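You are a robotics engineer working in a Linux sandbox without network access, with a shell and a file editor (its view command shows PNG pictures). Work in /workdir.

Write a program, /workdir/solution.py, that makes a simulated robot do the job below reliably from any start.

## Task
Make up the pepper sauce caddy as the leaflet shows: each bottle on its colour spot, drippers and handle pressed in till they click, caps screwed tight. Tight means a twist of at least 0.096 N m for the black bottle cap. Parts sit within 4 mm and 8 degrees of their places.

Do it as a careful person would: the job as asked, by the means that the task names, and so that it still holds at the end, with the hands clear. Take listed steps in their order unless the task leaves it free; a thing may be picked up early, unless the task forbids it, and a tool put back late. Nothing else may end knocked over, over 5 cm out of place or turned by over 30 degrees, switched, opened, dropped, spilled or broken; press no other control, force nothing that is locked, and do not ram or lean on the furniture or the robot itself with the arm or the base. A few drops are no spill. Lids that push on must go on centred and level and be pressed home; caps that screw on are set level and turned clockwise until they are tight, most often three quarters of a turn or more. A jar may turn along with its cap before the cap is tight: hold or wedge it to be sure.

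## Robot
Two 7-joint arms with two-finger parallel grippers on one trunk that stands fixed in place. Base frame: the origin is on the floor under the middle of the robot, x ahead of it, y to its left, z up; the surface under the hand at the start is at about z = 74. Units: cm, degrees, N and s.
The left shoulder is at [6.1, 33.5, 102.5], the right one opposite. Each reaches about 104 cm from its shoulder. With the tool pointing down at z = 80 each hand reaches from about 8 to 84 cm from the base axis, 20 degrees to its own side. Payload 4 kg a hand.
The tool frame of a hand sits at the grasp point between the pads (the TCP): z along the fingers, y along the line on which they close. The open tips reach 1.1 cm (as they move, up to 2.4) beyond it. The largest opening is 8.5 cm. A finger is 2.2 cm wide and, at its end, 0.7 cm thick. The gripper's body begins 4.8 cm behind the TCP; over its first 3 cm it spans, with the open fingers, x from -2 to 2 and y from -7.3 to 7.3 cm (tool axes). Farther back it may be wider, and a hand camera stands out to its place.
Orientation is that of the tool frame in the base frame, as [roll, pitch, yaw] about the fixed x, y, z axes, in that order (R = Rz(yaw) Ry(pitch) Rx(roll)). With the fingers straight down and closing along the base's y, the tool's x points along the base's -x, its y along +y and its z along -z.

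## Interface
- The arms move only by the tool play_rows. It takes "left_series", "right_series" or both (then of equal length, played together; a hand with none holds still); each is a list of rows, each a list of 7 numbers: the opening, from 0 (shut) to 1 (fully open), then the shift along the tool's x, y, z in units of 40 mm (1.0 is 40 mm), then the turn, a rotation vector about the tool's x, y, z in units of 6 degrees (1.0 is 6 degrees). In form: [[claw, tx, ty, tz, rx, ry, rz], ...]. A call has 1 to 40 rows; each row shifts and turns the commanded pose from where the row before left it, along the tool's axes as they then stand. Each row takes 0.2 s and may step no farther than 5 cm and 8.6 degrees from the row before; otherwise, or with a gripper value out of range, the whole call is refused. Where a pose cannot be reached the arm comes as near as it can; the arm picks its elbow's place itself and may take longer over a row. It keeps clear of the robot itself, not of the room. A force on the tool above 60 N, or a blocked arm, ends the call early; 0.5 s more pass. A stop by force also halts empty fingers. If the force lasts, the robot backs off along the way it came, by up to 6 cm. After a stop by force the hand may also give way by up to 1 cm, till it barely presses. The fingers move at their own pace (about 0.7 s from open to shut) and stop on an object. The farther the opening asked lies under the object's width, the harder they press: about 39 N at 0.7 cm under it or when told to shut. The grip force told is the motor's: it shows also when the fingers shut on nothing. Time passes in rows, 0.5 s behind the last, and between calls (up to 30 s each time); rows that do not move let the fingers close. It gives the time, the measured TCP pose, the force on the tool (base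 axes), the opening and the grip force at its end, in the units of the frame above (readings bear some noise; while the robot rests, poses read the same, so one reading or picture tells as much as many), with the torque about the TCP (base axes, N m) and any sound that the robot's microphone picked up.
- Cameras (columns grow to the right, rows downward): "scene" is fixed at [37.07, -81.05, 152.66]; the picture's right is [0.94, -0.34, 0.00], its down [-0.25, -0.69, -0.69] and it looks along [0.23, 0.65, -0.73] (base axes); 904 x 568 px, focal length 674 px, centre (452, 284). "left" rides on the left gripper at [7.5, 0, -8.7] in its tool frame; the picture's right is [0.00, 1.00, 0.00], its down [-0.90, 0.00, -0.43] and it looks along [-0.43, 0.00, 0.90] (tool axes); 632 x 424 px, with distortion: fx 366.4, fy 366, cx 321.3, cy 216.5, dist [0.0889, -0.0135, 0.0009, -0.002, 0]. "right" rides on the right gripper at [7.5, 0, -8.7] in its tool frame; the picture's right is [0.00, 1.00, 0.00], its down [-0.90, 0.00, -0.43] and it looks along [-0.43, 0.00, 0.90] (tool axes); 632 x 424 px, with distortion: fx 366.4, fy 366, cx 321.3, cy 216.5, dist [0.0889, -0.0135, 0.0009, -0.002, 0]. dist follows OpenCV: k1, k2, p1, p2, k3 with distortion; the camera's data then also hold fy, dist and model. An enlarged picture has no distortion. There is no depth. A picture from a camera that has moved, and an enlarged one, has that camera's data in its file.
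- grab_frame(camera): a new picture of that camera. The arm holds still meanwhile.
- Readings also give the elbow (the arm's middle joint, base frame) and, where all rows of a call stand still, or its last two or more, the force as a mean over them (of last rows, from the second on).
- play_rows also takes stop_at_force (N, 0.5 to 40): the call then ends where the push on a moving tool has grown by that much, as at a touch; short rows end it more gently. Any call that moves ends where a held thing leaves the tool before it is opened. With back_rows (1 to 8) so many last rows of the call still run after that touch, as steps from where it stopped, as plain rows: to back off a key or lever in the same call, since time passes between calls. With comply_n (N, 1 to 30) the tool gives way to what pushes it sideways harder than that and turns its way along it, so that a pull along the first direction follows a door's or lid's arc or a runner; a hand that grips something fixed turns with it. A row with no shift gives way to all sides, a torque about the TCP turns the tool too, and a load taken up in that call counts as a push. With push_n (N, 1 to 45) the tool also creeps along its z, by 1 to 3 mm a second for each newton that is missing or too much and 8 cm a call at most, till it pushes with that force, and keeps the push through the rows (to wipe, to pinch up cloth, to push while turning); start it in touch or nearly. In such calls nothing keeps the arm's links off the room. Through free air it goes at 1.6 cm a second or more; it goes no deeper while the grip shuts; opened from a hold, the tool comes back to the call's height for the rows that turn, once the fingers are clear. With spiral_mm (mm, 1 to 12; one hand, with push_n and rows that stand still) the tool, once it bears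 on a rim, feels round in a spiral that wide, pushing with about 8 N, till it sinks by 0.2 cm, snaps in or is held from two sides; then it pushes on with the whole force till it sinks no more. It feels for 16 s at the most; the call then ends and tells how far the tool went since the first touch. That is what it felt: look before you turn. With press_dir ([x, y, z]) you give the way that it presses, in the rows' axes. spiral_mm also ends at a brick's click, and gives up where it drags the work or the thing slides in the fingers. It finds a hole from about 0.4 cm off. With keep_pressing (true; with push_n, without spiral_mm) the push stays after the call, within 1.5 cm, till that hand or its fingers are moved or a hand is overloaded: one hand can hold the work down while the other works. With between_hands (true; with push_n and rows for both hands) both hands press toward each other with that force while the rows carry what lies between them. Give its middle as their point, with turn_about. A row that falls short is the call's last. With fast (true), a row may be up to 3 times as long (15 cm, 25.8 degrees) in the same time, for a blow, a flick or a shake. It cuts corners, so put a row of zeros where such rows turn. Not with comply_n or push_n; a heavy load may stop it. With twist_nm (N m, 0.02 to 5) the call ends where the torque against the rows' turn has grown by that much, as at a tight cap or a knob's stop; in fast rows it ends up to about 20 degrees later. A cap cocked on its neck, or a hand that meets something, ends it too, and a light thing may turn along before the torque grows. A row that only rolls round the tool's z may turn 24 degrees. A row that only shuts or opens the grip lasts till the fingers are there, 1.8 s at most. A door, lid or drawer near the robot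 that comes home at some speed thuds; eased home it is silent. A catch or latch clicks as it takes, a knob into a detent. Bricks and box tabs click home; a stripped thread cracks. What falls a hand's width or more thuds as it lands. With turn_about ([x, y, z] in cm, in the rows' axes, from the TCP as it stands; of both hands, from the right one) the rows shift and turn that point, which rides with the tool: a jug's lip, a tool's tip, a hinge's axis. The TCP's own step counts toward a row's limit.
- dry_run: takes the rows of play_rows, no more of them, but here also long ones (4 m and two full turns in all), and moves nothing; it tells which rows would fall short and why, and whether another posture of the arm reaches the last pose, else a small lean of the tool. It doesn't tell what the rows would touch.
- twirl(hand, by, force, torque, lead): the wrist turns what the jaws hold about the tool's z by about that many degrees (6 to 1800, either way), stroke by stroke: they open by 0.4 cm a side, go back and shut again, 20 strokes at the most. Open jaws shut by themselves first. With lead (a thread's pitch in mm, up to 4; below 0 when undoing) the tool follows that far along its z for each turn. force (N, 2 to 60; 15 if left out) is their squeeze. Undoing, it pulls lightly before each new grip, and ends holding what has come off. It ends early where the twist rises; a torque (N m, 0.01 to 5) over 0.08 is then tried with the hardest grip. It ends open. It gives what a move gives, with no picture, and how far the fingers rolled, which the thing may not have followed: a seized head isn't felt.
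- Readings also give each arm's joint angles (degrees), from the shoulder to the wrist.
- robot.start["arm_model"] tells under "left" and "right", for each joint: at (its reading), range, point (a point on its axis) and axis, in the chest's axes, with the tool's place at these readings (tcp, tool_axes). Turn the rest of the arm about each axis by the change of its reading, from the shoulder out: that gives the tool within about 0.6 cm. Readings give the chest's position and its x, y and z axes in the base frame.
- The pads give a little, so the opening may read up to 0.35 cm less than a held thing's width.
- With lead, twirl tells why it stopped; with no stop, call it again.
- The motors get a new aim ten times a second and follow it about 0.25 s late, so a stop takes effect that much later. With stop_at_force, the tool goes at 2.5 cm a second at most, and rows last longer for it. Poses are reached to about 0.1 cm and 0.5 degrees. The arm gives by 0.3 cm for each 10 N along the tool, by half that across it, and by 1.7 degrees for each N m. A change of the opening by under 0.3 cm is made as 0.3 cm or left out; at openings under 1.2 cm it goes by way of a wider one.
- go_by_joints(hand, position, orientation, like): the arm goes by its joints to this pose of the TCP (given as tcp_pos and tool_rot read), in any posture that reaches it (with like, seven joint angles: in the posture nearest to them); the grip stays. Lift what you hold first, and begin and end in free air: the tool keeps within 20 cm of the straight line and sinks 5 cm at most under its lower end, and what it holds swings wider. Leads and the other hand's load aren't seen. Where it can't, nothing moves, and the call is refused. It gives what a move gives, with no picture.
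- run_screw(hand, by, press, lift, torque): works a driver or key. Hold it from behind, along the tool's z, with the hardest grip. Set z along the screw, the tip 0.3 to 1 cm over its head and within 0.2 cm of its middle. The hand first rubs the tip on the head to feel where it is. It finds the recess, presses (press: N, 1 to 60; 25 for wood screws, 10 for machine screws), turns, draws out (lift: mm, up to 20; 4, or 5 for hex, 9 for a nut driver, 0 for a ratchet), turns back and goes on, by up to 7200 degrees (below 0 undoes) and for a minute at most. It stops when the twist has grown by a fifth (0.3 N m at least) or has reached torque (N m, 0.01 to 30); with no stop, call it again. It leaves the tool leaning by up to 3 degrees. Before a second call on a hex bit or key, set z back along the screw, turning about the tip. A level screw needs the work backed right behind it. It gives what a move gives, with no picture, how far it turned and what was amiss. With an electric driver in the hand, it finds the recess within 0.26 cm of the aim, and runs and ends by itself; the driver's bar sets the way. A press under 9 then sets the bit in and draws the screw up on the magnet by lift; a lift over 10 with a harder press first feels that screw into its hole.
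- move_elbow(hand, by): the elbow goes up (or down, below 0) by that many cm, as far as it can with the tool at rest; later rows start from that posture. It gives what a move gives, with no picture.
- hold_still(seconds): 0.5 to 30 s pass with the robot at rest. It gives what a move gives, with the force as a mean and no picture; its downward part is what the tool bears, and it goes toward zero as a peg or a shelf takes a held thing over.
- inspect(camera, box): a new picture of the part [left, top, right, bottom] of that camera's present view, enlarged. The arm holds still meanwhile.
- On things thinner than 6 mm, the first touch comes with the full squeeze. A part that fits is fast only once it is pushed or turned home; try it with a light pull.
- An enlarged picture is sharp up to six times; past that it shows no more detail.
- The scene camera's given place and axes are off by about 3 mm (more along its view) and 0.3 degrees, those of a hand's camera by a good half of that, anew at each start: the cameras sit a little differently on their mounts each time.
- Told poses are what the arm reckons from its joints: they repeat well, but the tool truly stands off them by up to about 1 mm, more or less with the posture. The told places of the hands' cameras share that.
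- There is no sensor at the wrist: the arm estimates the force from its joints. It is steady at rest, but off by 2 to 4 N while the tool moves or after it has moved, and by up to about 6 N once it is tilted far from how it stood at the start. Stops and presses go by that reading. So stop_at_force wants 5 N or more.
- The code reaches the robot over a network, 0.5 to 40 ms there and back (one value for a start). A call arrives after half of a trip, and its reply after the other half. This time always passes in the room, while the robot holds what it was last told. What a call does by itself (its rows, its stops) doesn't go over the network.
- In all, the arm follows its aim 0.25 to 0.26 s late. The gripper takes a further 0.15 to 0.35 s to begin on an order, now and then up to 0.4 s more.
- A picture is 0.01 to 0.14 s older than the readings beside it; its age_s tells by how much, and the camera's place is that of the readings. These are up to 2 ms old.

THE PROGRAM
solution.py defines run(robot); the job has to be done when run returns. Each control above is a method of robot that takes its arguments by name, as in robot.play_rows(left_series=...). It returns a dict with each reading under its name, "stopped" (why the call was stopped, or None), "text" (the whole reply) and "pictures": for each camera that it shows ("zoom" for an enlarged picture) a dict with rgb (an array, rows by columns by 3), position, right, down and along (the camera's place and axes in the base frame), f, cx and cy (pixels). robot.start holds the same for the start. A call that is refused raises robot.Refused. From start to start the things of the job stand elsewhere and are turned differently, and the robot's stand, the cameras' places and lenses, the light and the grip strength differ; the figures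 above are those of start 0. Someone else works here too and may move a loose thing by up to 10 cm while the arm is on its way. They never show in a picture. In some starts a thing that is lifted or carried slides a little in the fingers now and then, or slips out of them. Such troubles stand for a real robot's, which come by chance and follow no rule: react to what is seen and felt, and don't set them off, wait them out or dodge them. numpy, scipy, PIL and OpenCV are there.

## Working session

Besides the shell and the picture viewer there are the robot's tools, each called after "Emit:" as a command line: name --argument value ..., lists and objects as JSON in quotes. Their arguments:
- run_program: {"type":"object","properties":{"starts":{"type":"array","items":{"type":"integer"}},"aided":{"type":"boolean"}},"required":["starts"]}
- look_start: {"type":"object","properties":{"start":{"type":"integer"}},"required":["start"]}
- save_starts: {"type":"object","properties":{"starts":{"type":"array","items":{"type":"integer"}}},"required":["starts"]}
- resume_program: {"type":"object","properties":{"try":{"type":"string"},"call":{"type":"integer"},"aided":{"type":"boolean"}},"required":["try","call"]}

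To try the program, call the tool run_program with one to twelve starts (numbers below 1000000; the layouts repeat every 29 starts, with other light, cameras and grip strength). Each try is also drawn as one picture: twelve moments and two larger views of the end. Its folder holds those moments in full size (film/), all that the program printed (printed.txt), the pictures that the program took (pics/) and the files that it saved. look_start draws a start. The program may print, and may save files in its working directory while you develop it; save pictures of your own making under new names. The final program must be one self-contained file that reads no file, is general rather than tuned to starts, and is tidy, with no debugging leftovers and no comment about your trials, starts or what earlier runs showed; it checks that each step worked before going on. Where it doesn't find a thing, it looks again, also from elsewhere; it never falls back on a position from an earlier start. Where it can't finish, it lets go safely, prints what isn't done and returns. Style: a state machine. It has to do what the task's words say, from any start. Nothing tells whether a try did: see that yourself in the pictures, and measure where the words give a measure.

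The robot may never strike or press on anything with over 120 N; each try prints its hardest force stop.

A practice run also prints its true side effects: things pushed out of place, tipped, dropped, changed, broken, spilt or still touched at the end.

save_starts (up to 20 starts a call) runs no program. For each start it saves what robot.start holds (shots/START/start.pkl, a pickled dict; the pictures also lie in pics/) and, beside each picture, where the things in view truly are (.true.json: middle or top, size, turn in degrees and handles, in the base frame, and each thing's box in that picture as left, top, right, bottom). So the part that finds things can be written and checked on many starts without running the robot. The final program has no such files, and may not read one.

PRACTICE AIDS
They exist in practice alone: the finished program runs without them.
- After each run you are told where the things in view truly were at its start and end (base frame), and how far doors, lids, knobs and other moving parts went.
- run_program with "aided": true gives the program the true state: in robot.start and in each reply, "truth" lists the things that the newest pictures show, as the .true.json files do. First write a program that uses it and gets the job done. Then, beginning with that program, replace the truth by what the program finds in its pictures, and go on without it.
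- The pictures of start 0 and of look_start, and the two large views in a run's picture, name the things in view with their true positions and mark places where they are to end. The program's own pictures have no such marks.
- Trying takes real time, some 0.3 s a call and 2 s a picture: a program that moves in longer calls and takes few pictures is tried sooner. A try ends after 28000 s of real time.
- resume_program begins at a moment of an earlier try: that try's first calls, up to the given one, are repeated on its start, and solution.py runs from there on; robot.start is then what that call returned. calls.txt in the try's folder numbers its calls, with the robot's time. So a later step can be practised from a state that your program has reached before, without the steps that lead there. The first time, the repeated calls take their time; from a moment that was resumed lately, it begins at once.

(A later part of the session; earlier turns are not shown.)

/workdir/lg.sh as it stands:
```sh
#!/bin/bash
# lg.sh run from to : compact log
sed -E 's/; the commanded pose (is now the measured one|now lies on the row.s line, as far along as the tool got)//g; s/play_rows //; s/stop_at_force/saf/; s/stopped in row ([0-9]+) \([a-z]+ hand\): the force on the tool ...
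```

Emit:
run_program --starts '[0,1,2,3,4,5,6,7]' --aided true

```text
start 0: the program ran to its end; ended at 658 s after 297 calls; force stops 0; side effects: none; picture: runs/019_start0/film.png
truly, at the start (base frame, cm): gift caddy middle [51.1, -21.5, 76.6], turned -168.0 degrees; long pale divider middle [73.3, 18.0, 76.6], turned -86.0 degrees; short dark divider middle [77.8, 18.3, 76.6], turned -86.0 degrees; red sauce bottle middle [52.6, 28.5, 79.6], turned -19.0 degrees; yellow sauce bottle middle [60.7, 28.6, 79.6], turned 17.0 degrees; green sauce bottle middle [58.2, 16.8, 79.6], turned -74.0 degrees; brown sauce bottle middle [63.6, -2.3, 79.6], turned 6.0 degrees; white dripper middle [79.2, -44.6, 75.0], turned 40.0 degrees; black bottle cap middle [74.2, -26.8, 75.6], turned 90.0 degrees; white dripper middle [65.8, -20.3, 75.0], turned -119.0 degrees; black bottle cap middle [58.2, -40.7, 75.6], turned 31.0 degrees; white dripper middle [76.8, -21.2, 75.0], turned -129.0 degrees; black bottle cap middle [58.8, -47.2, 75.6], turned -39.0 degrees; white dripper middle [59.1, -35.4, 75.0], turned -75.0 degrees; black bottle cap middle [71.0, -12.3, 75.6], turned 70.0 degrees; caddy handle middle [82.3, 18.6, 82.3], turned -86.0 degrees
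truly, at the end (base frame, cm): gift caddy middle [42.3, -9.9, 76.6], turned 180.0 degrees; long pale divider middle [42.4, -9.9, 77.0], turned 180.0 degrees; short dark divider middle [85.9, 20.7, 74.4], turned -83.0 degrees; red sauce bottle middle [52.7, 28.5, 79.6], turned -20.0 degrees; yellow sauce bottle middle [60.7, 28.6, 79.6], turned 17.0 degrees; green sauce bottle middle [58.2, 16.9, 79.6], turned -74.0 degrees; brown sauce bottle middle [63.6, -2.3, 79.6], turned 6.0 degrees; white dripper middle [79.2, -44.6, 75.0], turned 40.0 degrees; black bottle cap middle [74.2, -26.8, 75.6], turned 90.0 degrees; white dripper middle [65.8, -20.3, 75.0], turned -119.0 degrees; black bottle cap middle [58.2, -40.7, 75.6], turned 31.0 degrees; white dripper middle [76.8, -21.2, 75.0], turned -129.0 degrees; black bottle cap middle [58.8, -47.2, 75.6], turned -39.0 degrees; white dripper middle [59.1, -35.4, 75.0], turned -75.0 degrees; black bottle cap middle [71.0, -12.3, 75.6], turned 70.0 degrees; caddy handle middle [56.8, 4.6, 80.3], turned 116.0 degrees
Trouble: the short divider was dropped
Trouble: the short divider lies out of reach
Trouble: the fingers closed to 0.0 cm on the short divider
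Trouble: the rack is not where it was
Trouble: the fingers closed to 0.0 cm on the short divider
Trouble: the fingers closed to 0.0 cm on the short divider
Trouble: the fingers closed to 0.0 cm on the short divider
Trouble: no clear grip on the short divider
Not done: short divider
Not done: brown bottle
Not done: green bottle
Not done: dripper of the brown bottle
Not done: cap of the brown bottle
Not done: handle

start 1: the program ran to its end; ended at 921 s after 546 calls; force stops 0; side effects: none; picture: runs/019_start1/film.png
truly, at the start (base frame, cm): gift caddy middle [53.3, -12.7, 76.6], turned 180.0 degrees; long pale divider middle [63.3, 13.5, 76.6], turned -89.0 degrees; short dark divider middle [67.8, 13.6, 76.6], turned -89.0 degrees; red sauce bottle middle [54.7, 35.0, 79.6], turned -77.0 degrees; yellow sauce bottle middle [80.3, 8.3, 79.6], turned -142.0 degrees; green sauce bottle middle [78.3, 0.8, 79.6], turned -85.0 degrees; brown sauce bottle middle [53.6, 5.6, 79.6], turned -116.0 degrees; white dripper middle [60.2, -52.0, 75.0], turned 72.0 degrees; black bottle cap middle [77.3, -18.3, 75.6], turned 11.0 degrees; white dripper middle [72.2, -17.0, 75.0], turned 42.0 degrees; black bottle cap middle [54.7, -27.3, 75.6], turned 143.0 degrees; white dripper middle [84.7, -42.4, 75.0], turned -61.0 degrees; black bottle cap middle [67.5, -3.0, 75.6], turned 103.0 degrees; white dripper middle [72.0, -51.5, 75.0], turned -124.0 degrees; black bottle cap middle [78.4, -27.6, 75.6], turned 154.0 degrees; caddy handle middle [72.3, 13.7, 82.3], turned -89.0 degrees
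truly, at the end (base frame, cm): gift caddy middle [46.9, -7.1, 76.6], turned 157.0 degrees; long pale divider middle [47.0, -7.0, 77.0], turned -23.0 degrees; short dark divider middle [47.0, -7.1, 77.0], turned -113.0 degrees; red sauce bottle middle [54.7, 35.0, 79.6], turned -77.0 degrees; yellow sauce bottle middle [80.3, 8.3, 79.6], turned -142.0 degrees; green sauce bottle middle [48.5, -10.7, 80.4], turned -23.0 degrees; brown sauce bottle middle [43.5, -8.5, 80.4], turned -114.0 degrees; black bottle cap middle [77.4, -18.3, 75.6], turned 11.0 degrees; white dripper middle [75.1, -14.1, 75.0], turned -122.0 degrees; black bottle cap middle [74.6, -16.9, 75.5], turned 172.0 degrees; white dripper middle [84.7, -42.4, 75.0], turned -61.0 degrees; black bottle cap middle [43.5, -8.5, 86.0], turned 93.0 degrees; white dripper middle [72.0, -51.5, 75.0], turned -124.0 degrees; black bottle cap middle [78.4, -27.6, 75.6], turned 154.0 degrees; caddy handle middle [47.6, 15.2, 74.7], turned 90.0 degrees; dripper rack middle [70.0, -32.0, 74.6], turned -90.0 degrees
Trouble: the brown bottle was dropped
Trouble: the green bottle was dropped
Trouble: the dripper was dropped
Trouble: the cap was dropped
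Trouble: the handle was dropped
Trouble: no clear grip on the handle
Not done: handle

start 2: the program ran to its end; ended at 661 s after 399 calls; force stops 0; side effects: none; picture: runs/019_start2/film.png
truly, at the start (base frame, cm): gift caddy middle [64.3, -8.7, 76.6], turned 179.0 degrees; long pale divider middle [63.3, 26.6, 76.6], turned -96.0 degrees; short dark divider middle [67.8, 26.2, 76.6], turned -96.0 degrees; red sauce bottle middle [69.5, 9.0, 79.6], turned -96.0 degrees; yellow sauce bottle middle [44.7, 8.3, 79.6], turned 136.0 degrees; green sauce bottle middle [54.7, 7.7, 79.6], turned 13.0 degrees; brown sauce bottle middle [55.7, 44.5, 79.6], turned -106.0 degrees; white dripper middle [69.9, 2.7, 75.0], turned 97.0 degrees; black bottle cap middle [58.3, -41.5, 75.6], turned -154.0 degrees; white dripper middle [38.4, -39.2, 75.0], turned 157.0 degrees; black bottle cap middle [52.6, 0.9, 75.6], turned -80.0 degrees; white dripper middle [77.0, -44.6, 75.0], turned 66.0 degrees; black bottle cap middle [54.0, -27.9, 75.6], turned -65.0 degrees; white dripper middle [51.9, -18.8, 75.0], turned -136.0 degrees; black bottle cap middle [46.5, -20.6, 75.6], turned 157.0 degrees; caddy handle middle [72.3, 25.7, 82.3], turned -96.0 degrees
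truly, at the end (base frame, cm): gift caddy middle [43.9, -5.9, 76.6], turned 150.0 degrees; long pale divider middle [43.9, -5.9, 77.0], turned -30.0 degrees; short dark divider middle [44.0, -5.9, 77.0], turned 60.0 degrees; red sauce bottle middle [69.5, 9.0, 79.6], turned -96.0 degrees; yellow sauce bottle middle [44.7, 8.3, 79.6], turned 136.0 degrees; green sauce bottle middle [54.7, 7.7, 79.6], turned 13.0 degrees; brown sauce bottle middle [51.4, 42.1, 76.1], turned 90.0 degrees; white dripper middle [69.9, 2.7, 75.0], turned 97.0 degrees; black bottle cap middle [58.3, -41.5, 75.6], turned -154.0 degrees; white dripper middle [38.4, -39.2, 75.0], turned 157.0 degrees; black bottle cap middle [52.6, 0.9, 75.6], turned -80.0 degrees; white dripper middle [77.0, -44.6, 75.0], turned 66.0 degrees; black bottle cap middle [54.0, -27.9, 75.6], turned -65.0 degrees; white dripper middle [51.9, -18.8, 75.0], turned -136.0 degrees; black bottle cap middle [46.5, -20.6, 75.6], turned 157.0 degrees; caddy handle middle [87.9, 42.1, 74.7], turned 7.0 degrees
Trouble: the short divider was dropped
Trouble: no clear way for the left hand
Trouble: no clear way for the left hand
Trouble: no clear way for the left hand
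Trouble: the short divider does not sit in its place
Trouble: the brown bottle was dropped
Trouble: no clear grip on the brown bottle
Not done: brown bottle
Not done: green bottle
Not done: dripper of the brown bottle
Not done: cap of the brown bottle
Not done: handle

start 3: the program ran to its end; ended at 609 s after 253 calls; force stops 0; side effects: none; picture: runs/019_start3/film.png
truly, at the start (base frame, cm): gift caddy middle [64.2, -2.0, 76.6], turned -115.0 degrees; long pale divider middle [56.7, 20.6, 76.6], turned -57.0 degrees; short dark divider middle [60.5, 23.0, 76.6], turned -57.0 degrees; red sauce bottle middle [39.9, 5.1, 79.6], turned 14.0 degrees; yellow sauce bottle middle [59.4, 44.5, 79.6], turned 40.0 degrees; green sauce bottle middle [52.2, -17.6, 79.6], turned 74.0 degrees; brown sauce bottle middle [31.2, 26.4, 79.6], turned -105.0 degrees; white dripper middle [59.9, -18.6, 75.0], turned 122.0 degrees; black bottle cap middle [46.2, -43.1, 75.6], turned 126.0 degrees; white dripper middle [51.5, -8.4, 75.0], turned -159.0 degrees; black bottle cap middle [72.2, -25.3, 75.6], turned -165.0 degrees; white dripper middle [73.5, -37.5, 75.0], turned 4.0 degrees; black bottle cap middle [74.3, -32.7, 75.6], turned -177.0 degrees; white dripper middle [74.6, -43.2, 75.0], turned -6.0 degrees; black bottle cap middle [58.5, -50.7, 75.6], turned 93.0 degrees; caddy handle middle [64.2, 25.5, 82.3], turned -57.0 degrees
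truly, at the end (base frame, cm): gift caddy middle [53.5, 0.3, 76.6], turned 178.0 degrees; long pale divider middle [53.6, 0.3, 77.0], turned -2.0 degrees; short dark divider middle [67.3, 30.2, 74.4], turned -80.0 degrees; red sauce bottle middle [39.9, 5.1, 79.6], turned 14.0 degrees; yellow sauce bottle middle [59.4, 44.5, 79.6], turned 40.0 degrees; green sauce bottle middle [52.2, -17.6, 79.6], turned 74.0 degrees; brown sauce bottle middle [31.2, 26.4, 79.6], turned -105.0 degrees; white dripper middle [59.9, -18.6, 75.0], turned 122.0 degrees; black bottle cap middle [46.2, -43.1, 75.6], turned 126.0 degrees; white dripper middle [51.5, -8.4, 75.0], turned -159.0 degrees; black bottle cap middle [72.2, -25.3, 75.6], turned -165.0 degrees; white dripper middle [73.5, -37.5, 75.0], turned 4.0 degrees; black bottle cap middle [74.3, -32.7, 75.6], turned -177.0 degrees; white dripper middle [74.6, -43.2, 75.0], turned -6.0 degrees; black bottle cap middle [58.5, -50.7, 75.6], turned 93.0 degrees; caddy handle middle [59.0, 20.6, 82.3], turned -54.0 degrees
Trouble: the long divider was dropped
Trouble: the short divider was dropped
Trouble: the fingers closed to 0.0 cm on the short divider
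Trouble: the fingers closed to 0.0 cm on the short divider
Trouble: the fingers closed to 0.0 cm on the short divider
Trouble: the fingers closed to 0.0 cm on the short divider
Not done: short divider
Not done: brown bottle
Not done: green bottle
Not done: dripper of the brown bottle
Not done: cap of the brown bottle
Not done: handle

start 4: the program ran to its end; ended at 429 s after 265 calls; force stops 0; side effects: none; picture: runs/019_start4/film.png
truly, at the start (base frame, cm): gift caddy middle [53.1, 1.9, 76.6], turned -87.0 degrees; long pale divider middle [73.1, 31.4, 76.6], turned -104.0 degrees; short dark divider middle [77.5, 30.3, 76.6], turned -104.0 degrees; red sauce bottle middle [72.9, 15.2, 79.6], turned 12.0 degrees; yellow sauce bottle middle [46.7, 43.5, 79.6], turned 72.0 degrees; green sauce bottle middle [42.6, 23.8, 79.6], turned 12.0 degrees; brown sauce bottle middle [47.8, 32.1, 79.6], turned -72.0 degrees; white dripper middle [70.2, -3.4, 75.0], turned 0.0 degrees; black bottle cap middle [44.2, -11.3, 75.6], turned -117.0 degrees; white dripper middle [73.7, 7.0, 75.0], turned 119.0 degrees; black bottle cap middle [54.2, -11.5, 75.6], turned -21.0 degrees; white dripper middle [59.2, -11.6, 75.0], turned 27.0 degrees; black bottle cap middle [62.9, 6.2, 75.6], turned -107.0 degrees; white dripper middle [75.8, -3.4, 75.0], turned 121.0 degrees; black bottle cap middle [55.8, -33.5, 75.6], turned 36.0 degrees; caddy handle middle [81.8, 29.2, 82.3], turned -104.0 degrees
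truly, at the end (base frame, cm): gift caddy middle [53.1, 1.9, 76.6], turned -87.0 degrees; long pale divider middle [62.1, 35.9, 79.9], turned -82.0 degrees; short dark divider middle [77.4, 30.3, 76.6], turned -104.0 degrees; red sauce bottle middle [72.9, 15.2, 79.6], turned 12.0 degrees; yellow sauce bottle middle [46.7, 43.5, 79.6], turned 72.0 degrees; green sauce bottle middle [42.6, 23.8, 79.6], turned 12.0 degrees; brown sauce bottle middle [47.8, 32.1, 79.6], turned -72.0 degrees; white dripper middle [70.2, -3.4, 75.0], turned 0.0 degrees; black bottle cap middle [44.2, -11.3, 75.6], turned -117.0 degrees; white dripper middle [73.7, 7.0, 75.0], turned 119.0 degrees; black bottle cap middle [54.2, -11.5, 75.6], turned -21.0 degrees; white dripper middle [59.2, -11.6, 75.0], turned 27.0 degrees; black bottle cap middle [62.9, 6.2, 75.6], turned -107.0 degrees; white dripper middle [75.8, -3.4, 75.0], turned 121.0 degrees; black bottle cap middle [55.8, -33.5, 75.6], turned 36.0 degrees; caddy handle middle [81.8, 29.2, 82.3], turned -104.0 degrees
Trouble: the long divider was dropped
Trouble: no clear grip on the long divider
Not done: long divider
Not done: short divider
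Not done: brown bottle
Not done: green bottle
Not done: dripper of the brown bottle
Not done: cap of the brown bottle
Not done: handle

start 5: the program did not end by itself; ended at 500 s after 211 calls; force stops 0; side effects: sauce long is still touched; picture: runs/019_start5/film.png
truly, at the start (base frame, cm): gift caddy middle [73.4, -7.3, 76.6], turned -178.0 degrees; long pale divider middle [74.9, 23.2, 76.6], turned -78.0 degrees; short dark divider middle [79.3, 24.1, 76.6], turned -78.0 degrees; red sauce bottle middle [66.7, 8.4, 79.6], turned -124.0 degrees; yellow sauce bottle middle [60.5, 25.6, 79.6], turned -34.0 degrees; green sauce bottle middle [60.3, -1.5, 79.6], turned 13.0 degrees; brown sauce bottle middle [50.0, 6.2, 79.6], turned 170.0 degrees; white dripper middle [53.7, -5.7, 75.0], turned 89.0 degrees; black bottle cap middle [55.9, -26.8, 75.6], turned 10.0 degrees; white dripper middle [63.9, -18.4, 75.0], turned -59.0 degrees; black bottle cap middle [44.5, -38.6, 75.6], turned 124.0 degrees; white dripper middle [50.6, -35.4, 75.0], turned 14.0 degrees; black bottle cap middle [69.0, -18.1, 75.6], turned 138.0 degrees; white dripper middle [75.1, -31.3, 75.0], turned 58.0 degrees; black bottle cap middle [78.1, -45.0, 75.6], turned -32.0 degrees; caddy handle middle [83.7, 25.0, 82.3], turned -78.0 degrees
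truly, at the end (base frame, cm): gift caddy middle [44.0, -8.0, 76.6], turned 90.0 degrees; long pale divider middle [69.8, 22.8, 74.4], turned -80.0 degrees; short dark divider middle [79.7, 24.1, 76.6], turned -78.0 degrees; red sauce bottle middle [66.7, 8.4, 79.6], turned -124.0 degrees; yellow sauce bottle middle [60.5, 25.6, 79.6], turned -34.0 degrees; green sauce bottle middle [60.3, -1.5, 79.6], turned 13.0 degrees; brown sauce bottle middle [50.0, 6.2, 79.6], turned 170.0 degrees; white dripper middle [53.7, -5.7, 75.0], turned 89.0 degrees; black bottle cap middle [55.9, -26.8, 75.6], turned 10.0 degrees; white dripper middle [63.9, -18.4, 75.0], turned -59.0 degrees; black bottle cap middle [44.5, -38.6, 75.6], turned 124.0 degrees; white dripper middle [50.6, -35.4, 75.0], turned 14.0 degrees; black bottle cap middle [69.0, -18.1, 75.6], turned 138.0 degrees; white dripper middle [75.1, -31.3, 75.0], turned 58.0 degrees; black bottle cap middle [78.1, -45.0, 75.6], turned -32.0 degrees; caddy handle middle [83.9, 25.1, 82.3], turned -78.0 degrees
Trouble: the long divider was dropped
Trouble: the fingers closed to 0.0 cm on the long divider

start 6: the program ran to its end; ended at 997 s after 377 calls; force stops 0; side effects: none; picture: runs/019_start6/film.png
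truly, at the start (base frame, cm): gift caddy middle [52.5, -10.8, 76.6], turned -177.0 degrees; long pale divider middle [64.5, 27.6, 76.6], turned -118.0 degrees; short dark divider middle [68.4, 25.5, 76.6], turned -118.0 degrees; red sauce bottle middle [50.4, 17.6, 79.6], turned 7.0 degrees; yellow sauce bottle middle [65.4, 3.2, 79.6], turned -70.0 degrees; green sauce bottle middle [87.1, 16.9, 79.6], turned -128.0 degrees; brown sauce bottle middle [51.7, 25.1, 79.6], turned 102.0 degrees; white dripper middle [76.7, -9.9, 75.0], turned 86.0 degrees; black bottle cap middle [56.6, -37.7, 75.6], turned 14.0 degrees; white dripper middle [59.1, -20.5, 75.0], turned 21.0 degrees; black bottle cap middle [60.0, -45.5, 75.6], turned -100.0 degrees; white dripper middle [74.3, -4.8, 75.0], turned 91.0 degrees; black bottle cap middle [66.1, -9.4, 75.6], turned -92.0 degrees; white dripper middle [56.2, -31.2, 75.0], turned -71.0 degrees; black bottle cap middle [43.3, -42.9, 75.6], turned -43.0 degrees; caddy handle middle [72.4, 23.4, 82.3], turned -118.0 degrees
truly, at the end (base frame, cm): gift caddy middle [46.1, -6.1, 76.6], turned -180.0 degrees; long pale divider middle [54.9, 50.9, 74.4], turned -141.0 degrees; short dark divider middle [68.4, 25.5, 76.6], turned -118.0 degrees; red sauce bottle middle [50.4, 17.6, 79.6], turned 7.0 degrees; yellow sauce bottle middle [65.4, 3.2, 79.6], turned -70.0 degrees; green sauce bottle middle [87.1, 16.9, 79.6], turned -128.0 degrees; brown sauce bottle middle [51.7, 25.1, 79.6], turned 102.0 degrees; white dripper middle [76.7, -9.9, 75.0], turned 86.0 degrees; black bottle cap middle [56.6, -37.7, 75.6], turned 14.0 degrees; white dripper middle [59.1, -20.5, 75.0], turned 21.0 degrees; black bottle cap middle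 [60.0, -45.5, 75.6], turned -100.0 degrees; white dripper middle [74.3, -4.8, 75.0], turned 91.0 degrees; black bottle cap middle [66.1, -9.4, 75.6], turned -92.0 degrees; white dripper middle [56.2, -31.2, 75.0], turned -71.0 degrees; black bottle cap middle [43.3, -42.9, 75.6], turned -43.0 degrees; caddy handle middle [72.4, 23.4, 82.3], turned -118.0 degrees
Trouble: the long divider was dropped
Trouble: no clear grip on the long divider
Not done: long divider
Not done: short divider
Not done: brown bottle
Not done: green bottle
Not done: dripper of the brown bottle
Not done: cap of the brown bottle
Not done: handle

start 7: the program ran to its end; ended at 647 s after 281 calls; force stops 0; side effects: none; picture: runs/019_start7/film.png
truly, at the start (base frame, cm): gift caddy middle [48.1, 5.1, 76.6], turned -55.0 degrees; long pale divider middle [53.9, 29.6, 76.6], turned -99.0 degrees; short dark divider middle [58.3, 28.9, 76.6], turned -99.0 degrees; red sauce bottle middle [76.4, 11.2, 79.6], turned -98.0 degrees; yellow sauce bottle middle [81.3, 23.3, 79.6], turned 150.0 degrees; green sauce bottle middle [43.3, 21.4, 79.6], turned 6.0 degrees; brown sauce bottle middle [69.5, -8.5, 79.6], turned -72.0 degrees; white dripper middle [39.4, -33.5, 75.0], turned -119.0 degrees; black bottle cap middle [41.8, -9.7, 75.6], turned -105.0 degrees; white dripper middle [67.5, -23.9, 75.0], turned -117.0 degrees; black bottle cap middle [73.0, -15.8, 75.6], turned 79.0 degrees; white dripper middle [38.1, -26.4, 75.0], turned -46.0 degrees; black bottle cap middle [62.5, 0.6, 75.6], turned 27.0 degrees; white dripper middle [44.1, -37.5, 75.0], turned 167.0 degrees; black bottle cap middle [70.4, -1.8, 75.6], turned -161.0 degrees; caddy handle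 middle [62.8, 28.3, 82.3], turned -99.0 degrees
truly, at the end (base frame, cm): gift caddy middle [48.0, 5.1, 76.6], turned -55.0 degrees; long pale divider middle [48.0, 5.1, 77.0], turned 125.0 degrees; short dark divider middle [53.9, -12.0, 74.4], turned 30.0 degrees; red sauce bottle middle [76.4, 11.2, 79.6], turned -98.0 degrees; yellow sauce bottle middle [81.3, 23.3, 79.6], turned 150.0 degrees; green sauce bottle middle [43.3, 21.4, 79.6], turned 6.0 degrees; brown sauce bottle middle [69.5, -8.5, 79.6], turned -72.0 degrees; white dripper middle [39.4, -33.5, 75.0], turned -119.0 degrees; black bottle cap middle [41.8, -9.7, 75.6], turned -105.0 degrees; white dripper middle [67.5, -23.9, 75.0], turned -117.0 degrees; black bottle cap middle [73.0, -15.8, 75.6], turned 79.0 degrees; white dripper middle [38.1, -26.4, 75.0], turned -46.0 degrees; black bottle cap middle [62.5, 0.6, 75.6], turned 27.0 degrees; white dripper middle [44.1, -37.5, 75.0], turned 167.0 degrees; black bottle cap middle [70.4, -1.8, 75.6], turned -161.0 degrees; caddy handle middle [62.9, 28.2, 82.3], turned -99.0 degrees
Trouble: the short divider was dropped
Trouble: the short divider is not where it was
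Trouble: the short divider is not where it was
Trouble: no clear grip on the short divider
Trouble: no clear grip on the short divider
Not done: short divider
Not done: brown bottle
Not done: green bottle
Not done: dripper of the brown bottle
Not done: cap of the brown bottle
Not done: handle
```

```bash
cd /workdir; ./lg.sh 019_start5 8 80 230; cat runs/019_start5/printed.txt | tail -5; tail -5 runs/019_start5/calls.txt | cut -c1-250; ls runs/019_start5
```

```text
[42 78s] #2 see caddy sup 0.89 [-0.1 0.05 0.09 -0.2 -0.16 -0.39] true gift cadd d[-0.05 -0.1 -0.09] yaw0 tilt0
[42 78s] plan == long divider: left lean 10 at [74.94 23.14]
[45 82s] #3 see long divider sup 0.90 [-0.1 0 0.06 -0.2 0 0.06] true long pale d[-0.02 -0.03 -0.06] yaw-0 tilt0
[50 89s] take w 0.79 g 30.6 F [0.7 -0.8 -0.3]
[52 91s] FORCED DROP 1 at [74.92 23.26 85.13]
[52 91s] TROUBLE the long divider was dropped
[66 106s] locate 0.17 0.02 0.02 0.02 0.01 0.02 0.08 0.01 0.02 0.01 0.02 0.02 0.06 0.01 0.01 0.02 0.02 0.08 0.05 0.08 0.08
[66 106s] search found long divider at [74.39 22.75 76.2 ] up [0. 0 1.] true long pale d[2.31 0.85 -0.2 ] tilt90
[66 106s] plan == long divider: left lean 0 at [74.39 22.75]
[69 125s] #4 see long divider sup 0.79 [0.14 -0.12 4.46 -180. 0.02 0 ] true long pale d[2.4 1.01 -2.86] yaw-0 tilt90
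[69 125s] plan == long divider set down: left lean 45 at [74.3 22.59] -> [63.1 37.09 79.9 ] up [-1. 0 0.] lean 45
[72 130s] #5 see long divider sup 0.77 [0.06 0.18 0 0.46 0.1 0.01] true long pale d[2.57 1.11 -2.86] yaw-0 tilt90
[75 135s] TROUBLE the fingers closed to 0.0 cm on the long divider
[90 150s] locate 0.00 0.07 0.07 0.06 0.07 0.02 0.06 0.03 0.06 0.02 0.03 0.06 0.01 0.07 0.04 0.06 0.01 0.07 0.04 0.07 0.07
[90 150s] search found long divider at [76.44 22.71 76.09] up [0 -1. 0.02] true long pale d[-0.04 -0.01 -0.09] tilt90
[90 150s] plan == long divider: left lean 89 at [74.28 22.3 ]
[94 177s] {'saf': 6} off [0.05 0.01 2.33] F [-1. -1. 2.1] T [0.25 -0.17 0.02] w 0.0 | STOP11 | 
[95 185s] {'push_n': 8.0, 'keep_pressing': True} off [0.42 -0.32 -2.38] F [3.3 -2.5 6.6] T [0.09 -0.09 -0.05] w 0.0 
[110 210s] locate 0.04 0.18 0.17 0.17 0.18 0.18 0.24 0.19 0.25 0.23 0.14 0.10 0.17 0.14 0.17 0.05 0.15 0.25 0.23 0.25 0.25
[110 210s] search found long divider at [72.95 24.07 75.52] up [0.01 0.85 -0.52] true long pale d[-0.05 0.03 -0.02] tilt58
[110 210s] plan == long divider: left lean 69 at [74.77 24.48]
[114 238s] {'saf': 6} off [0.14 -0.05 1.57] F [-1.2 -0.8 1.6] T [0.18 -0.18 0.08] w 0.0 | STOP15 | 
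[115 242s] {'push_n': 8.0, 'keep_pressing': True} off [0.34 -0.05 -2.14] F [4.3 -0.7 7.3] T [0.23 0.03 -0.03] w 0.0 
[148 303s] locate 0.00 0.14 0.15 0.13 0.13 0.12 0.14 0.06 0.13 0.13 0.03 0.05 0.14 0.12 0.06 0.14 0.02 0.14 0.13 0.14 0.14
[148 303s] search found long divider at [72.95 24.1 75.5 ] up [0. -0.88 0.48] true long pale d[-0.15 0 0. ] tilt59
[148 303s] plan == long divider: left lean 70 at [71.07 23.7 ]
[152 345s] {'saf': 6} off [0 0.03 1.59] F [-1.3 0.2 3. ] T [-0.03 -0.11 0.05] w 0.0 | STOP13 | 
[153 349s] {'push_n': 8.0, 'keep_pressing': True} off [-0.01 0.03 -1.85] F [1.9 0 1.7] T [0.1 0.29 -0.09] w 0.0 
[167 364s] locate 0.09 0.12 0.17 0.17 0.11 0.17 0.15 0.07 0.15 0.13 0.13 0.18 0.10 0.17 0.07 0.17 0.05 0.15 0.16 0.16 0.15
[167 364s] search found long divider at [72.22 24.13 74.72] up [0. -0.99 -0.15] true long pale d[-0.02 -0.03 0.58] tilt65
[167 364s] plan == long divider: left lean 84 at [70.09 23.68]
[171 393s] {'saf': 6} off [-0.01 0 2.17] F [0.4 -0.6 2. ] T [0.05 0.07 -0.03] w 0.0 | STOP12 | 
[172 397s] {'push_n': 8.0, 'keep_pressing': True} off [0.54 0.21 -1.13] F [3. 2.5 8.8] T [0.03 -0.02 -0.03] w 0.0 
[187 417s] locate 0.02 0.21 0.21 0.16 0.21 0.16 0.21 0.21 0.07 0.21 0.21 0.17 0.04 0.21 0.15 0.07 0.19 0.21 0.21 0.21 0.21
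[187 417s] search found long divider at [72.25 24.05 75.25] up [0.01 0.91 -0.41] true long pale d[-0.05 0.05 0.05] tilt65
[187 417s] plan == long divider: left lean 74 at [74.21 24.49]
[191 446s] {'saf': 6} off [0.02 0.01 1.63] F [-1.4 -0.4 2.2] T [0.14 0 -0.05] w 0.0 | STOP15 | 
[192 450s] {'push_n': 8.0, 'keep_pressing': True} off [0.39 0.07 -1.67] F [4.5 0.7 4.7] T [0.19 0.15 0.08] w 0.0 
[206 470s] locate 0.03 0.09 0.13 0.09 0.09 0.18 0.10 0.07 0.12 0.08 0.08 0.15 0.19 0.18 0.08 0.07 0.17 0.19 0.18 0.19 0.19
[206 470s] search found long divider at [72.23 24.05 75.27] up [0. -0.91 -0.41] true long pale d[-0.03 -0.05 0.03] tilt65
[206 470s] plan == long divider: left lean 73 at [74.2 24.47]
[210 496s] {'saf': 6} off [-0.01 0 1.56] F [1. 0 1.4] T [0.05 0.37 -0.02] w 0.0 | STOP15 | 
Trouble: the long divider was dropped
Trouble: the fingers closed to 0.0 cm on the long divider
207 489.3 s play_rows
208 489.3 s dry_run
209 492.7 s play_rows
210 496.2 s play_rows
211 500.1 s play_rows
calls.txt
film
film.png
log.txt
pics
printed.txt
solution.py
```

```bash
cd /workdir && ./lg.sh 019_start4 1 80 210
```

```text
[25 44s] survey 
[25 44s] plan == long divider: left lean 0 at [73.08 31.5 ]
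[29 62s] #0 see long divider sup 0.75 [0 -0.07 -0.02 -1.05 0 0.02] true long pale d[0.09 -0.12 0.02] yaw0 tilt0
[33 68s] take w 0.82 g 43.9 F [0.9 0 -2.5]
[35 71s] {} off [-0.01 -0.03 -0.07] F [1.1 -0.2 -1.2] T [-0.15 0.15 0.06] w 1.52 heard: thud
[35 71s] FORCED DROP 2 at [73.01 31.5 86.13]
[35 71s] TROUBLE the long divider was dropped
[49 99s] locate 0.03 0.19 0.17 0.17 0.17 0.13 0.09 0.04 0.11 0.12 0.12 0.14 0.12 0.24 0.11 0.10 0.17 0.24 0.17 0.24 0.24
[49 99s] search found long divider at [71.35 32.06 75.67] up [-0.01 -0.81 -0.59] true long pale d[-0.05 -0.06 -0.07] tilt126
[49 99s] plan == long divider: left lean 54 at [73.08 31.63]
[53 128s] {'saf': 6} off [0.02 0.02 1.55] F [2.5 -0.6 -0.2] T [0. 0.33 0.1 ] w 0.0 | STOP15 | 
[54 134s] {'push_n': 8.0, 'keep_pressing': True} off [0.45 0.07 -1.64] F [5.6 1.2 6.6] T [0.1 0.21 -0.04] w 0.0 
[69 156s] locate 0.03 0.48 0.49 0.41 0.49 0.41 0.42 0.46 0.41 0.48 0.50 0.48 0.50 0.41 0.47 0.48 0.42 0.48 0.39 0.48 0.48
[69 156s] search found long divider at [65.17 32.28 74.47] up [0 -1. -0.] true long pale d[0.03 -0.08 -0.07] tilt90
[69 156s] plan == long divider set down: left lean 45 at [67.31 31.75] -> [64.2 33. 79.9] up [-1. 0 0.] lean 45
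[72 178s] #1 see long divider sup 0.86 [-0.01 0.18 0.06 0.17 0.04 0.01] true long pale d[-2.05 0.45 -0.3 ] yaw-0 tilt90
[76 185s] take w 4.41 g 43.2 F [1.5 -2.1 -3. ]
[79 189s] #2 load long divider sup 0.77 [-0.19 -0.04 0.27 -0.1 -3.02 0 ] true long pale d[-2.15 0 -5.88] yaw-0 tilt90
[82 196s] {'saf': 9} off [0.07 0.05 0.92] F [0.4 1.2 -1.4] T [-0.28 0.13 0.11] w 4.41 | STOP20 | 
[82 196s] set_down left [0.06 -0.06 0.03 -0.34 -0.07 0.22] misses 0
[85 198s] #3 see long divider sup 0.81 [0.03 -0.04 0.03 -0.24 0.13 -0.08] true long pale d[-2.17 -0.04 -5.87] yaw-23 tilt90
[85 198s] plan == long divider set down: left lean 0 at [64.2 33. ] -> [64.2 36. 79.9] up [-1. 0 0.] lean 0
[88 203s] #4 see long divider sup 0.80 [0.03 -0.13 0 -0.51 -0.28 0.13] true long pale d[-2.2 -0.13 -5.87] yaw-17 tilt90
[92 210s] take w 0.82 g 43.8 F [1.3 -0.4 -3.6]
[95 211s] #5 load long divider sup 0.85 [-0.18 -0.12 0.03 -0.18 0.55 0 ] true long pale d[-2.02 -0.13 -5.81] yaw35 tilt90
[97 217s] {'saf': 9} off [0.07 -0.06 0.86] F [0.5 0.8 -1.8] T [-0.25 0.12 0.1 ] w 0.82 | STOP20 | 
[97 217s] set_down left [0.12 0.06 -0.07 0.2 -0.05 -0.12] misses 0
[100 219s] #6 see long divider sup 0.79 [-0.05 0.03 -0.06 0 0.69 0.13] true long pale d[-2.06 -0.07 -5.95] yaw17 tilt90
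[100 219s] plan == long divider set down: left lean 0 at [64.2 36. ] -> [64.2 36. 79.9] up [-1. 0 0.] lean 0
[103 222s] #7 see long divider sup 0.82 [0.04 0.01 -0.15 0.08 -0.2 0.14] true long pale d[-2.15 -0.09 -5.86] yaw-28 tilt90
[107 229s] take w 0.82 g 43.5 F [0.5 0.7 -1.7]
[110 231s] #8 load long divider sup 0.81 [-0.12 -0.16 0.11 -0.29 1.21 0 ] true long pale d[-1.98 -0.13 -5.69] yaw-16 tilt90
[114 238s] {'saf': 9} off [-0.04 0.04 0.88] F [-0.7 0.1 -0.1] T [-0.19 -0.02 0.06] w 0.82 | STOP22 | 
[114 238s] set_down left [0.18 0 0.04 -0.3 0.11 0.09] misses 0
[117 240s] #9 see long divider sup 0.82 [0.09 -0.03 -0.02 -0.51 -0.14 0.22] true long pale d[-2.12 -0.13 -5.81] yaw17 tilt90
[117 240s] plan == long divider set down: left lean 0 at [64.2 36. ] -> [64.2 36. 79.9] up [-1. 0 0.] lean 0
[120 244s] #10 see long divider sup 0.79 [-0.03 -0.02 0.02 -0.39 0.72 0.13] true long pale d[-2.08 -0.12 -5.93] yaw-4 tilt90
[124 250s] take w 0.82 g 43.7 F [1.2 0.6 -4. ]
[127 252s] #11 load long divider sup 0.81 [-0.11 -0.13 0.16 -0.35 0.67 0 ] true long pale d[-2.01 -0.14 -5.77] yaw14 tilt89
[130 258s] {'saf': 9} off [0.06 0.01 0.87] F [-1. -0.1 -0.8] T [-0.01 0 0. ] w 0.82 | STOP21 | 
[130 258s] set_down left [0.16 0.01 0.01 0.3 -0.03 0.15] misses 0
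[133 261s] #12 see long divider sup 0.82 [0.09 -0.01 -0.02 0.23 -0.01 0.12] true long pale d[-2.12 -0.11 -5.81] yaw-3 tilt90
[133 261s] plan == long divider set down: left lean 0 at [64.2 36. ] -> [64.2 36. 79.9] up [-1. 0 0.] lean 0
[136 264s] #13 see long divider sup 0.80 [-0.03 0.01 0.02 0.29 0.76 0.13] true long pale d[-2.08 -0.09 -5.93] yaw1 tilt90
[140 270s] take w 0.82 g 43.8 F [1. -0.5 -3.5]
[143 272s] #14 load long divider sup 0.85 [0.03 -0.1 0.18 -0.31 0.64 0 ] true long pale d[-2.06 -0.18 -5.71] yaw8 tilt89
[145 278s] {'saf': 9} off [-0.04 0.07 0.86] F [0.7 -1.6 -0.2] T [0.13 0.27 -0.01] w 0.82 | STOP21 | 
[145 278s] set_down left [0.18 -0.1 0.07 -0.19 -0.26 -0.29] misses 0
[148 280s] #15 see long divider sup 0.83 [0.03 -0.18 0.04 -0.24 -0.39 0.11] true long pale d[-2.16 -0.18 -5.87] yaw22 tilt90
[148 280s] plan == long divider set down: left lean 0 at [64.2 36. ] -> [64.2 36. 79.9] up [-1. 0 0.] lean 0
[151 283s] #16 see long divider sup 0.81 [0.02 -0.17 0.03 -0.31 -0.5 0.09] true long pale d[-2.17 -0.17 -5.88] yaw28 tilt90
[155 290s] take w 0.82 g 44.0 F [2.7 0.2 -3.3]
[158 291s] #17 load long divider sup 0.84 [-0.1 -0.11 0.11 -0.23 0.65 0 ] true long pale d[-2.05 -0.11 -5.78] yaw-0 tilt90
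[163 299s] {'saf': 9} off [-0.06 0.02 0.93] F [1.4 0.6 -2.2] T [-0.12 0.27 0.15] w 0.82 | STOP21 | 
[163 299s] set_down left [0.12 -0.06 0.03 -0.3 0.05 0.13] misses 0
[166 302s] #18 see long divider sup 0.80 [0.02 -0.05 -0.03 -0.4 -0.45 0.13] true long pale d[-2.23 -0.15 -5.88] yaw-7 tilt90
[166 302s] plan == long divider set down: left lean 0 at [64.2 36. ] -> [64.2 36. 79.9] up [-1. 0 0.] lean 0
[169 305s] #19 see long divider sup 0.81 [0. -0.07 -0.03 -0.45 -0.44 0.14] true long pale d[-2.23 -0.17 -5.9 ] yaw-8 tilt90
[173 312s] take w 0.82 g 44.0 F [0.3 -0.7 -2.7]
[176 313s] #20 load long divider sup 0.81 [-0.15 -0.12 0.1 -0.24 -1.17 0 ] true long pale d[-2. -0.14 -5.76] yaw-7 tilt91
[178 318s] {'saf': 9} off [0.04 0 0.97] F [2.6 -0.2 -1.3] T [-0.12 0.4 0.03] w 0.82 | STOP19 | 
[178 318s] set_down left [0.03 -0.03 -0.02 0.19 -0.27 -0.36] misses 0
[181 321s] #21 see long divider sup 0.82 [-0.01 -0.08 -0.2 0.02 0.7 0.11] true long pale d[-2.1 -0.08 -5.91] yaw11 tilt90
[181 321s] plan == long divider set down: left lean 0 at [64.2 36. ] -> [64.2 36. 79.9] up [-1. 0 0.] lean 0
[184 324s] #22 see long divider sup 0.80 [-0.03 -0.08 -0.24 0.09 0.76 0.1 ] true long pale d[-2.14 -0.08 -5.93] yaw10 tilt90
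[188 330s] take w 0.82 g 43.4 F [-0.3 0 -2.5]
[191 332s] #23 load long divider sup 0.80 [-0.09 -0.14 0.21 -0.28 -0.03 0 ] true long pale d[-2. -0.17 -5.74] yaw0 tilt89
[197 340s] {'saf': 9} off [-0.03 -0.01 0.88] F [1.7 -0.8 0.1] T [0.05 0.19 0.1 ] w 0.82 | STOP21 | 
[197 340s] set_down left [0.15 -0.04 -0.06 0 0.27 -0.02] misses 0
[200 343s] #24 see long divider sup 0.81 [0.04 -0.04 -0.17 -0.14 -0.27 0.09] true long pale d[-2.17 -0.14 -5.86] yaw-14 tilt90
[200 343s] plan == long divider set down: left lean 0 at [64.2 36. ] -> [64.2 36. 79.9] up [-1. 0 0.] lean 0
[203 346s] #25 see long divider sup 0.81 [0.01 -0.05 -0.19 -0.16 -0.37 0.12] true long pale d[-2.19 -0.15 -5.89] yaw-14 tilt90
[207 353s] take w 0.82 g 43.9 F [0. -1.6 -3. ]
[210 354s] #26 load long divider sup 0.85 [-0.17 -0.13 0.38 -0.18 0.05 0 ] true long pale d[-2.05 -0.09 -5.55] yaw31 tilt90
[213 361s] {'saf': 9} off [0. 0.01 0.62] F [1.5 -0.2 -1.5] T [0.03 0.26 -0.02] w 0.82 | STOP23 | 
[213 361s] set_down left [0.38 0 0.03 -0.2 -0.05 -0.12] misses 0
[216 364s] #27 see long divider sup 0.79 [-0.02 -0.01 -0.05 -0.27 0.64 0.16] true long pale d[-2.15 -0.11 -5.92] yaw6 tilt90
[216 364s] plan == long divider set down: left lean 0 at [64.2 36. ] -> [64.2 36. 79.9] up [-1. 0 0.] lean 0
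[219 367s] #28 see long divider sup 0.80 [-0.03 -0.01 -0.06 -0.23 0.75 0.13] true long pale d[-2.16 -0.11 -5.93] yaw2 tilt90
[223 373s] take w 0.82 g 43.8 F [1.8 1.5 -4.6]
```

```bash
cd /workdir && free -g; nproc; cat /sys/fs/cgroup/memory.max /sys/fs/cgroup/memory.events /sys/fs/cgroup/memory.peak 2>/dev/null; dmesg 2>/dev/null | tail -3; ls -la --time-style=full-iso runs/019_start*/log.txt | cut -c24-; grep END runs/019_start*/log.txt; df -h /workdir | tail -1; du -sh runs; ls -la --time-style=full-iso runs/019_start5 | cut -c24-
```

```text
               total        used        free      shared  buff/cache   available
Mem:               3           0           3           0           0           3
Swap:              0           0           0
2
t  7678 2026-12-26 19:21:07.288942118 +0000 runs/019_start0/log.txt
t 24654 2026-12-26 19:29:17.492965553 +0000 runs/019_start1/log.txt
t 18685 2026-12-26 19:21:54.824944390 +0000 runs/019_start2/log.txt
t  7853 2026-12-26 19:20:36.464940644 +0000 runs/019_start3/log.txt
t 12470 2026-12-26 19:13:39.860920728 +0000 runs/019_start4/log.txt
t  6282 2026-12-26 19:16:17.661020148 +0000 runs/019_start5/log.txt
t 11222 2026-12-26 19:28:59.816964708 +0000 runs/019_start6/log.txt
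t 10697 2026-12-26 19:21:01.769331362 +0000 runs/019_start7/log.txt
runs/019_start0/log.txt:[297 658s] END real 1243 left 6
runs/019_start1/log.txt:[546 921s] END real 1675 left 1
runs/019_start2/log.txt:[399 661s] END real 1287 left 5
runs/019_start3/log.txt:[253 609s] END real 1208 left 7
runs/019_start4/log.txt:[265 429s] END real 738 left 7
runs/019_start6/log.txt:[377 996s] END real 1654 left 7
runs/019_start7/log.txt:[281 647s] END real 1182 left 6
/dev/vda        252G  3.9G   78G   5% /
2.4G	runs

nt    4096 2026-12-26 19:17:36.280932030 +0000 .
nt    4096 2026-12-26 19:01:25.076885601 +0000 ..
nt    4388 1970-01-01 00:00:00.000000000 +0000 calls.txt
nt    4096 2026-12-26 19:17:35.628931999 +0000 film
nt 1473143 1970-01-01 00:00:00.000000000 +0000 film.png
nt    6282 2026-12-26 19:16:17.661020148 +0000 log.txt
nt    4096 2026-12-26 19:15:27.244321962 +0000 pics
nt      96 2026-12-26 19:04:57.140895739 +0000 printed.txt
nt  107029 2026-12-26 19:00:24.888777659 +0000 solution.py
```

```bash
cd /workdir && f(){ ./lg.sh $1 1 999 ${2:-170} | grep -v "#[0-9]* load\|'saf'\|push_n\| take \|set_down left\|lower left\|locate" ; }; f 019_start2 | sed -n 9,60p | uniq -f2 | head -48
```

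```text
[65 106s] #7 see long divider sup 0.88 [-0.01 -0.02 0.13 -0.04 0.21 0.22] true long pale d[-0.04 0.05 -0.09] yaw-0 tilt0
[65 106s] plan == short divider: left lean 10 at [67.76 26.19]
[68 111s] #8 see short divider sup 0.62 [0.1 0.06 -0.04 0.17 0 0.45] true short dar d[0 0.12 0.04] yaw-0 tilt0
[75 124s] FORCED DROP 2 at [67.82 26.11 88.21]
[75 124s] TROUBLE the short divider was dropped
[89 144s] search found short divider at [70.74 28.68 76.44] up [0.13 -0.99 0.1 ] true short dar d[-0.14 0.02 0.26] tilt83
[89 144s] plan == short divider set down: left lean 38 at [69.14 27.19] -> [53.91 25.1 79.34] up [-1. 0 0.] lean 60
[92 169s] #9 see short divider sup 0.72 [0.04 -0.17 4.31 -178.67 2.94 -0.34] true short dar d[-1.67 -1.39 -1.52] yaw-0 tilt83
[92 169s] plan == short divider set down: left lean 40 at [72.27 30.09] -> [50.09 25.9 79.34] up [-1. 0 0.] lean 60
[95 174s] #10 see short divider sup 0.73 [0.05 -0.02 -0.03 -0.14 -0.39 0.24] true short dar d[-1.73 -1.37 -1.52] yaw0 tilt83
[99 182s] TROUBLE no clear way for the left hand
[104 204s] {} off [0.02 -0.09 -0.13] F [2.5 2.8 -0.4] T [-0.36 0.41 -0.43] w 4.39 heard: thud
[112 213s] #12 see short divider sup 0.85 [0.11 -0.03 4.4 -179.66 -1.41 0.16] true short dar d[-2.02 -0.97 -5.23] yaw11 tilt90
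[112 213s] TROUBLE the short divider does not sit in its place
[126 240s] search found short divider at [51.96 27.09 79.11] up [1. 0 -0.] true short dar d[-0.06 0.01 0.19] tilt90
[126 240s] plan == short divider set down: right lean 60 at [53.87 28.19] -> [52. 27. 74.] up [0. 0 1.] lean 30
[132 272s] #13 see short divider sup 0.89 [-0.03 0.01 -0.3 0.16 0.07 0.12] true short dar d[-2.22 -1.24 -5.09] yaw-30 tilt90
[145 292s] #15 see short divider sup 0.89 [0.09 -0.03 0.05 0.07 0.32 -0.3 ] true short dar d[-0.07 -0.11 -0.05] yaw0 tilt0
[145 292s] plan == short divider: left lean 0 at [52. 27.]
[151 309s] #16 see short divider sup 0.86 [0.32 -0.09 -0.02 0 0. -0.3 ] true short dar d[-0.01 0.12 0.02] yaw0 tilt0
[162 322s] #18 see caddy sup 0.78 [-0.09 -0.04 0.03 0 0 0.03] true gift cadd d[0.04 0.03 0.01] yaw0 tilt0
[170 331s] enter left [0.05 -0.05 3.56 -0.1 -0.39 0.28] misses 0
[174 338s] #20 see short divider sup 0.80 [-0.02 -0.04 -0.02 0.04 0.2 0.56] true long pale d[-0.04 0.09 0.03] yaw-0 tilt0
[174 338s] plan == brown bottle: left lean 0 at [55.73 44.71]
[178 344s] #21 see brown bottle sup 0.68 [-0.26 -0.07 0.01 0 0 1.7 ] true brown sau d[-0.03 0.06 -0.01] yaw-1 tilt0
[184 353s] FORCED DROP 3 at [55.68 44.35 87.69]
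[184 353s] TROUBLE the brown bottle was dropped
[198 375s] search found brown bottle at [63.35 42.7 75.79] up [1. -0.01 0.03] true brown sau d[-0.25 0 0.31] tilt90
[198 375s] plan == brown bottle set down: left lean 2 at [57.9 44.01] -> [56.33 39.5 76.1 ] up [1. 0 0.] lean 0
[201 400s] #22 see brown bottle sup 0.61 [0.34 0.08 -0.09 -0.35 -1.09 -0.01] true brown sau d[5.31 -1.26 -1.96] yaw-26 tilt90
[214 422s] #24 see brown bottle sup 0.59 [-0.12 0.07 -0.01 0.02 0.39 -0.29] true brown sau d[-4.87 2.74 -1.98] yaw37 tilt90
[214 422s] plan == brown bottle set down: left lean 0 at [56.33 39.5 ] -> [57. 42. 76.1] up [1. 0 0.] lean 0
[217 430s] #25 see brown bottle sup 0.54 [-0.08 -0.01 -0.03 0.09 -0.11 -0.67] true brown sau d[-4.85 2.82 -2.02] yaw9 tilt90
[231 449s] #27 see brown bottle sup 0.54 [-0.13 0.16 -0.01 0.21 -0.09 -0.02] true brown sau d[-5.61 0.04 -1.97] yaw-15 tilt90
[231 449s] plan == brown bottle set down: left lean 0 at [57. 42.] -> [57. 42. 76.1] up [1. 0 0.] lean 0
[234 451s] #28 see brown bottle sup 0.53 [-0.09 0.17 -0.01 0.24 -0.11 -0.18] true brown sau d[-5.61 0.03 -2.01] yaw30 tilt90
[246 468s] #30 see brown bottle sup 0.54 [-0.12 -0.01 -0.01 0.31 -0.08 -0.09] true brown sau d[-5.61 0.01 -1.98] yaw41 tilt90
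[246 468s] plan == brown bottle set down: left lean 0 at [57. 42.] -> [57. 42. 76.1] up [1. 0 0.] lean 0
[249 470s] #31 see brown bottle sup 0.53 [-0.09 0.01 -0.03 0.33 -0.12 -0.27] true brown sau d[-5.63 -0.01 -2.01] yaw25 tilt90
[261 486s] #33 see brown bottle sup 0.54 [-0.11 0.04 0 0.22 -0.05 -0.11] true brown sau d[-5.6 0.06 -1.99] yaw21 tilt90
[261 486s] plan == brown bottle set down: left lean 0 at [57. 42.] -> [57. 42. 76.1] up [1. 0 0.] lean 0
[264 488s] #34 see brown bottle sup 0.55 [-0.08 0.07 -0.03 0.23 -0.13 -0.25] true brown sau d[-5.63 0.03 -2.02] yaw27 tilt90
[276 505s] #36 see brown bottle sup 0.55 [-0.1 0.07 0.02 0.23 -0.11 -0.1 ] true brown sau d[-5.58 0.03 -2. ] yaw-41 tilt90
[276 505s] plan == brown bottle set down: left lean 0 at [57. 42.] -> [57. 42. 76.1] up [1. 0 0.] lean 0
[279 507s] #37 see brown bottle sup 0.55 [-0.08 0.1 -0.01 0.27 -0.15 -0.23] true brown sau d[-5.61 0 -2.02] yaw32 tilt90
[291 526s] #39 see brown bottle sup 0.53 [-0.31 -0.01 0.11 -0.16 0.47 0.2 ] true brown sau d[-5.49 0.11 -1.79] yaw-23 tilt90
[291 526s] plan == brown bottle set down: left lean 0 at [57. 42.] -> [57. 42. 76.1] up [1. 0 0.] lean 0
[294 528s] #40 see brown bottle sup 0.54 [-0.09 0.05 -0.01 0.07 -0.12 -0.24] true brown sau d[-5.61 0.05 -2.01] yaw25 tilt90
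```

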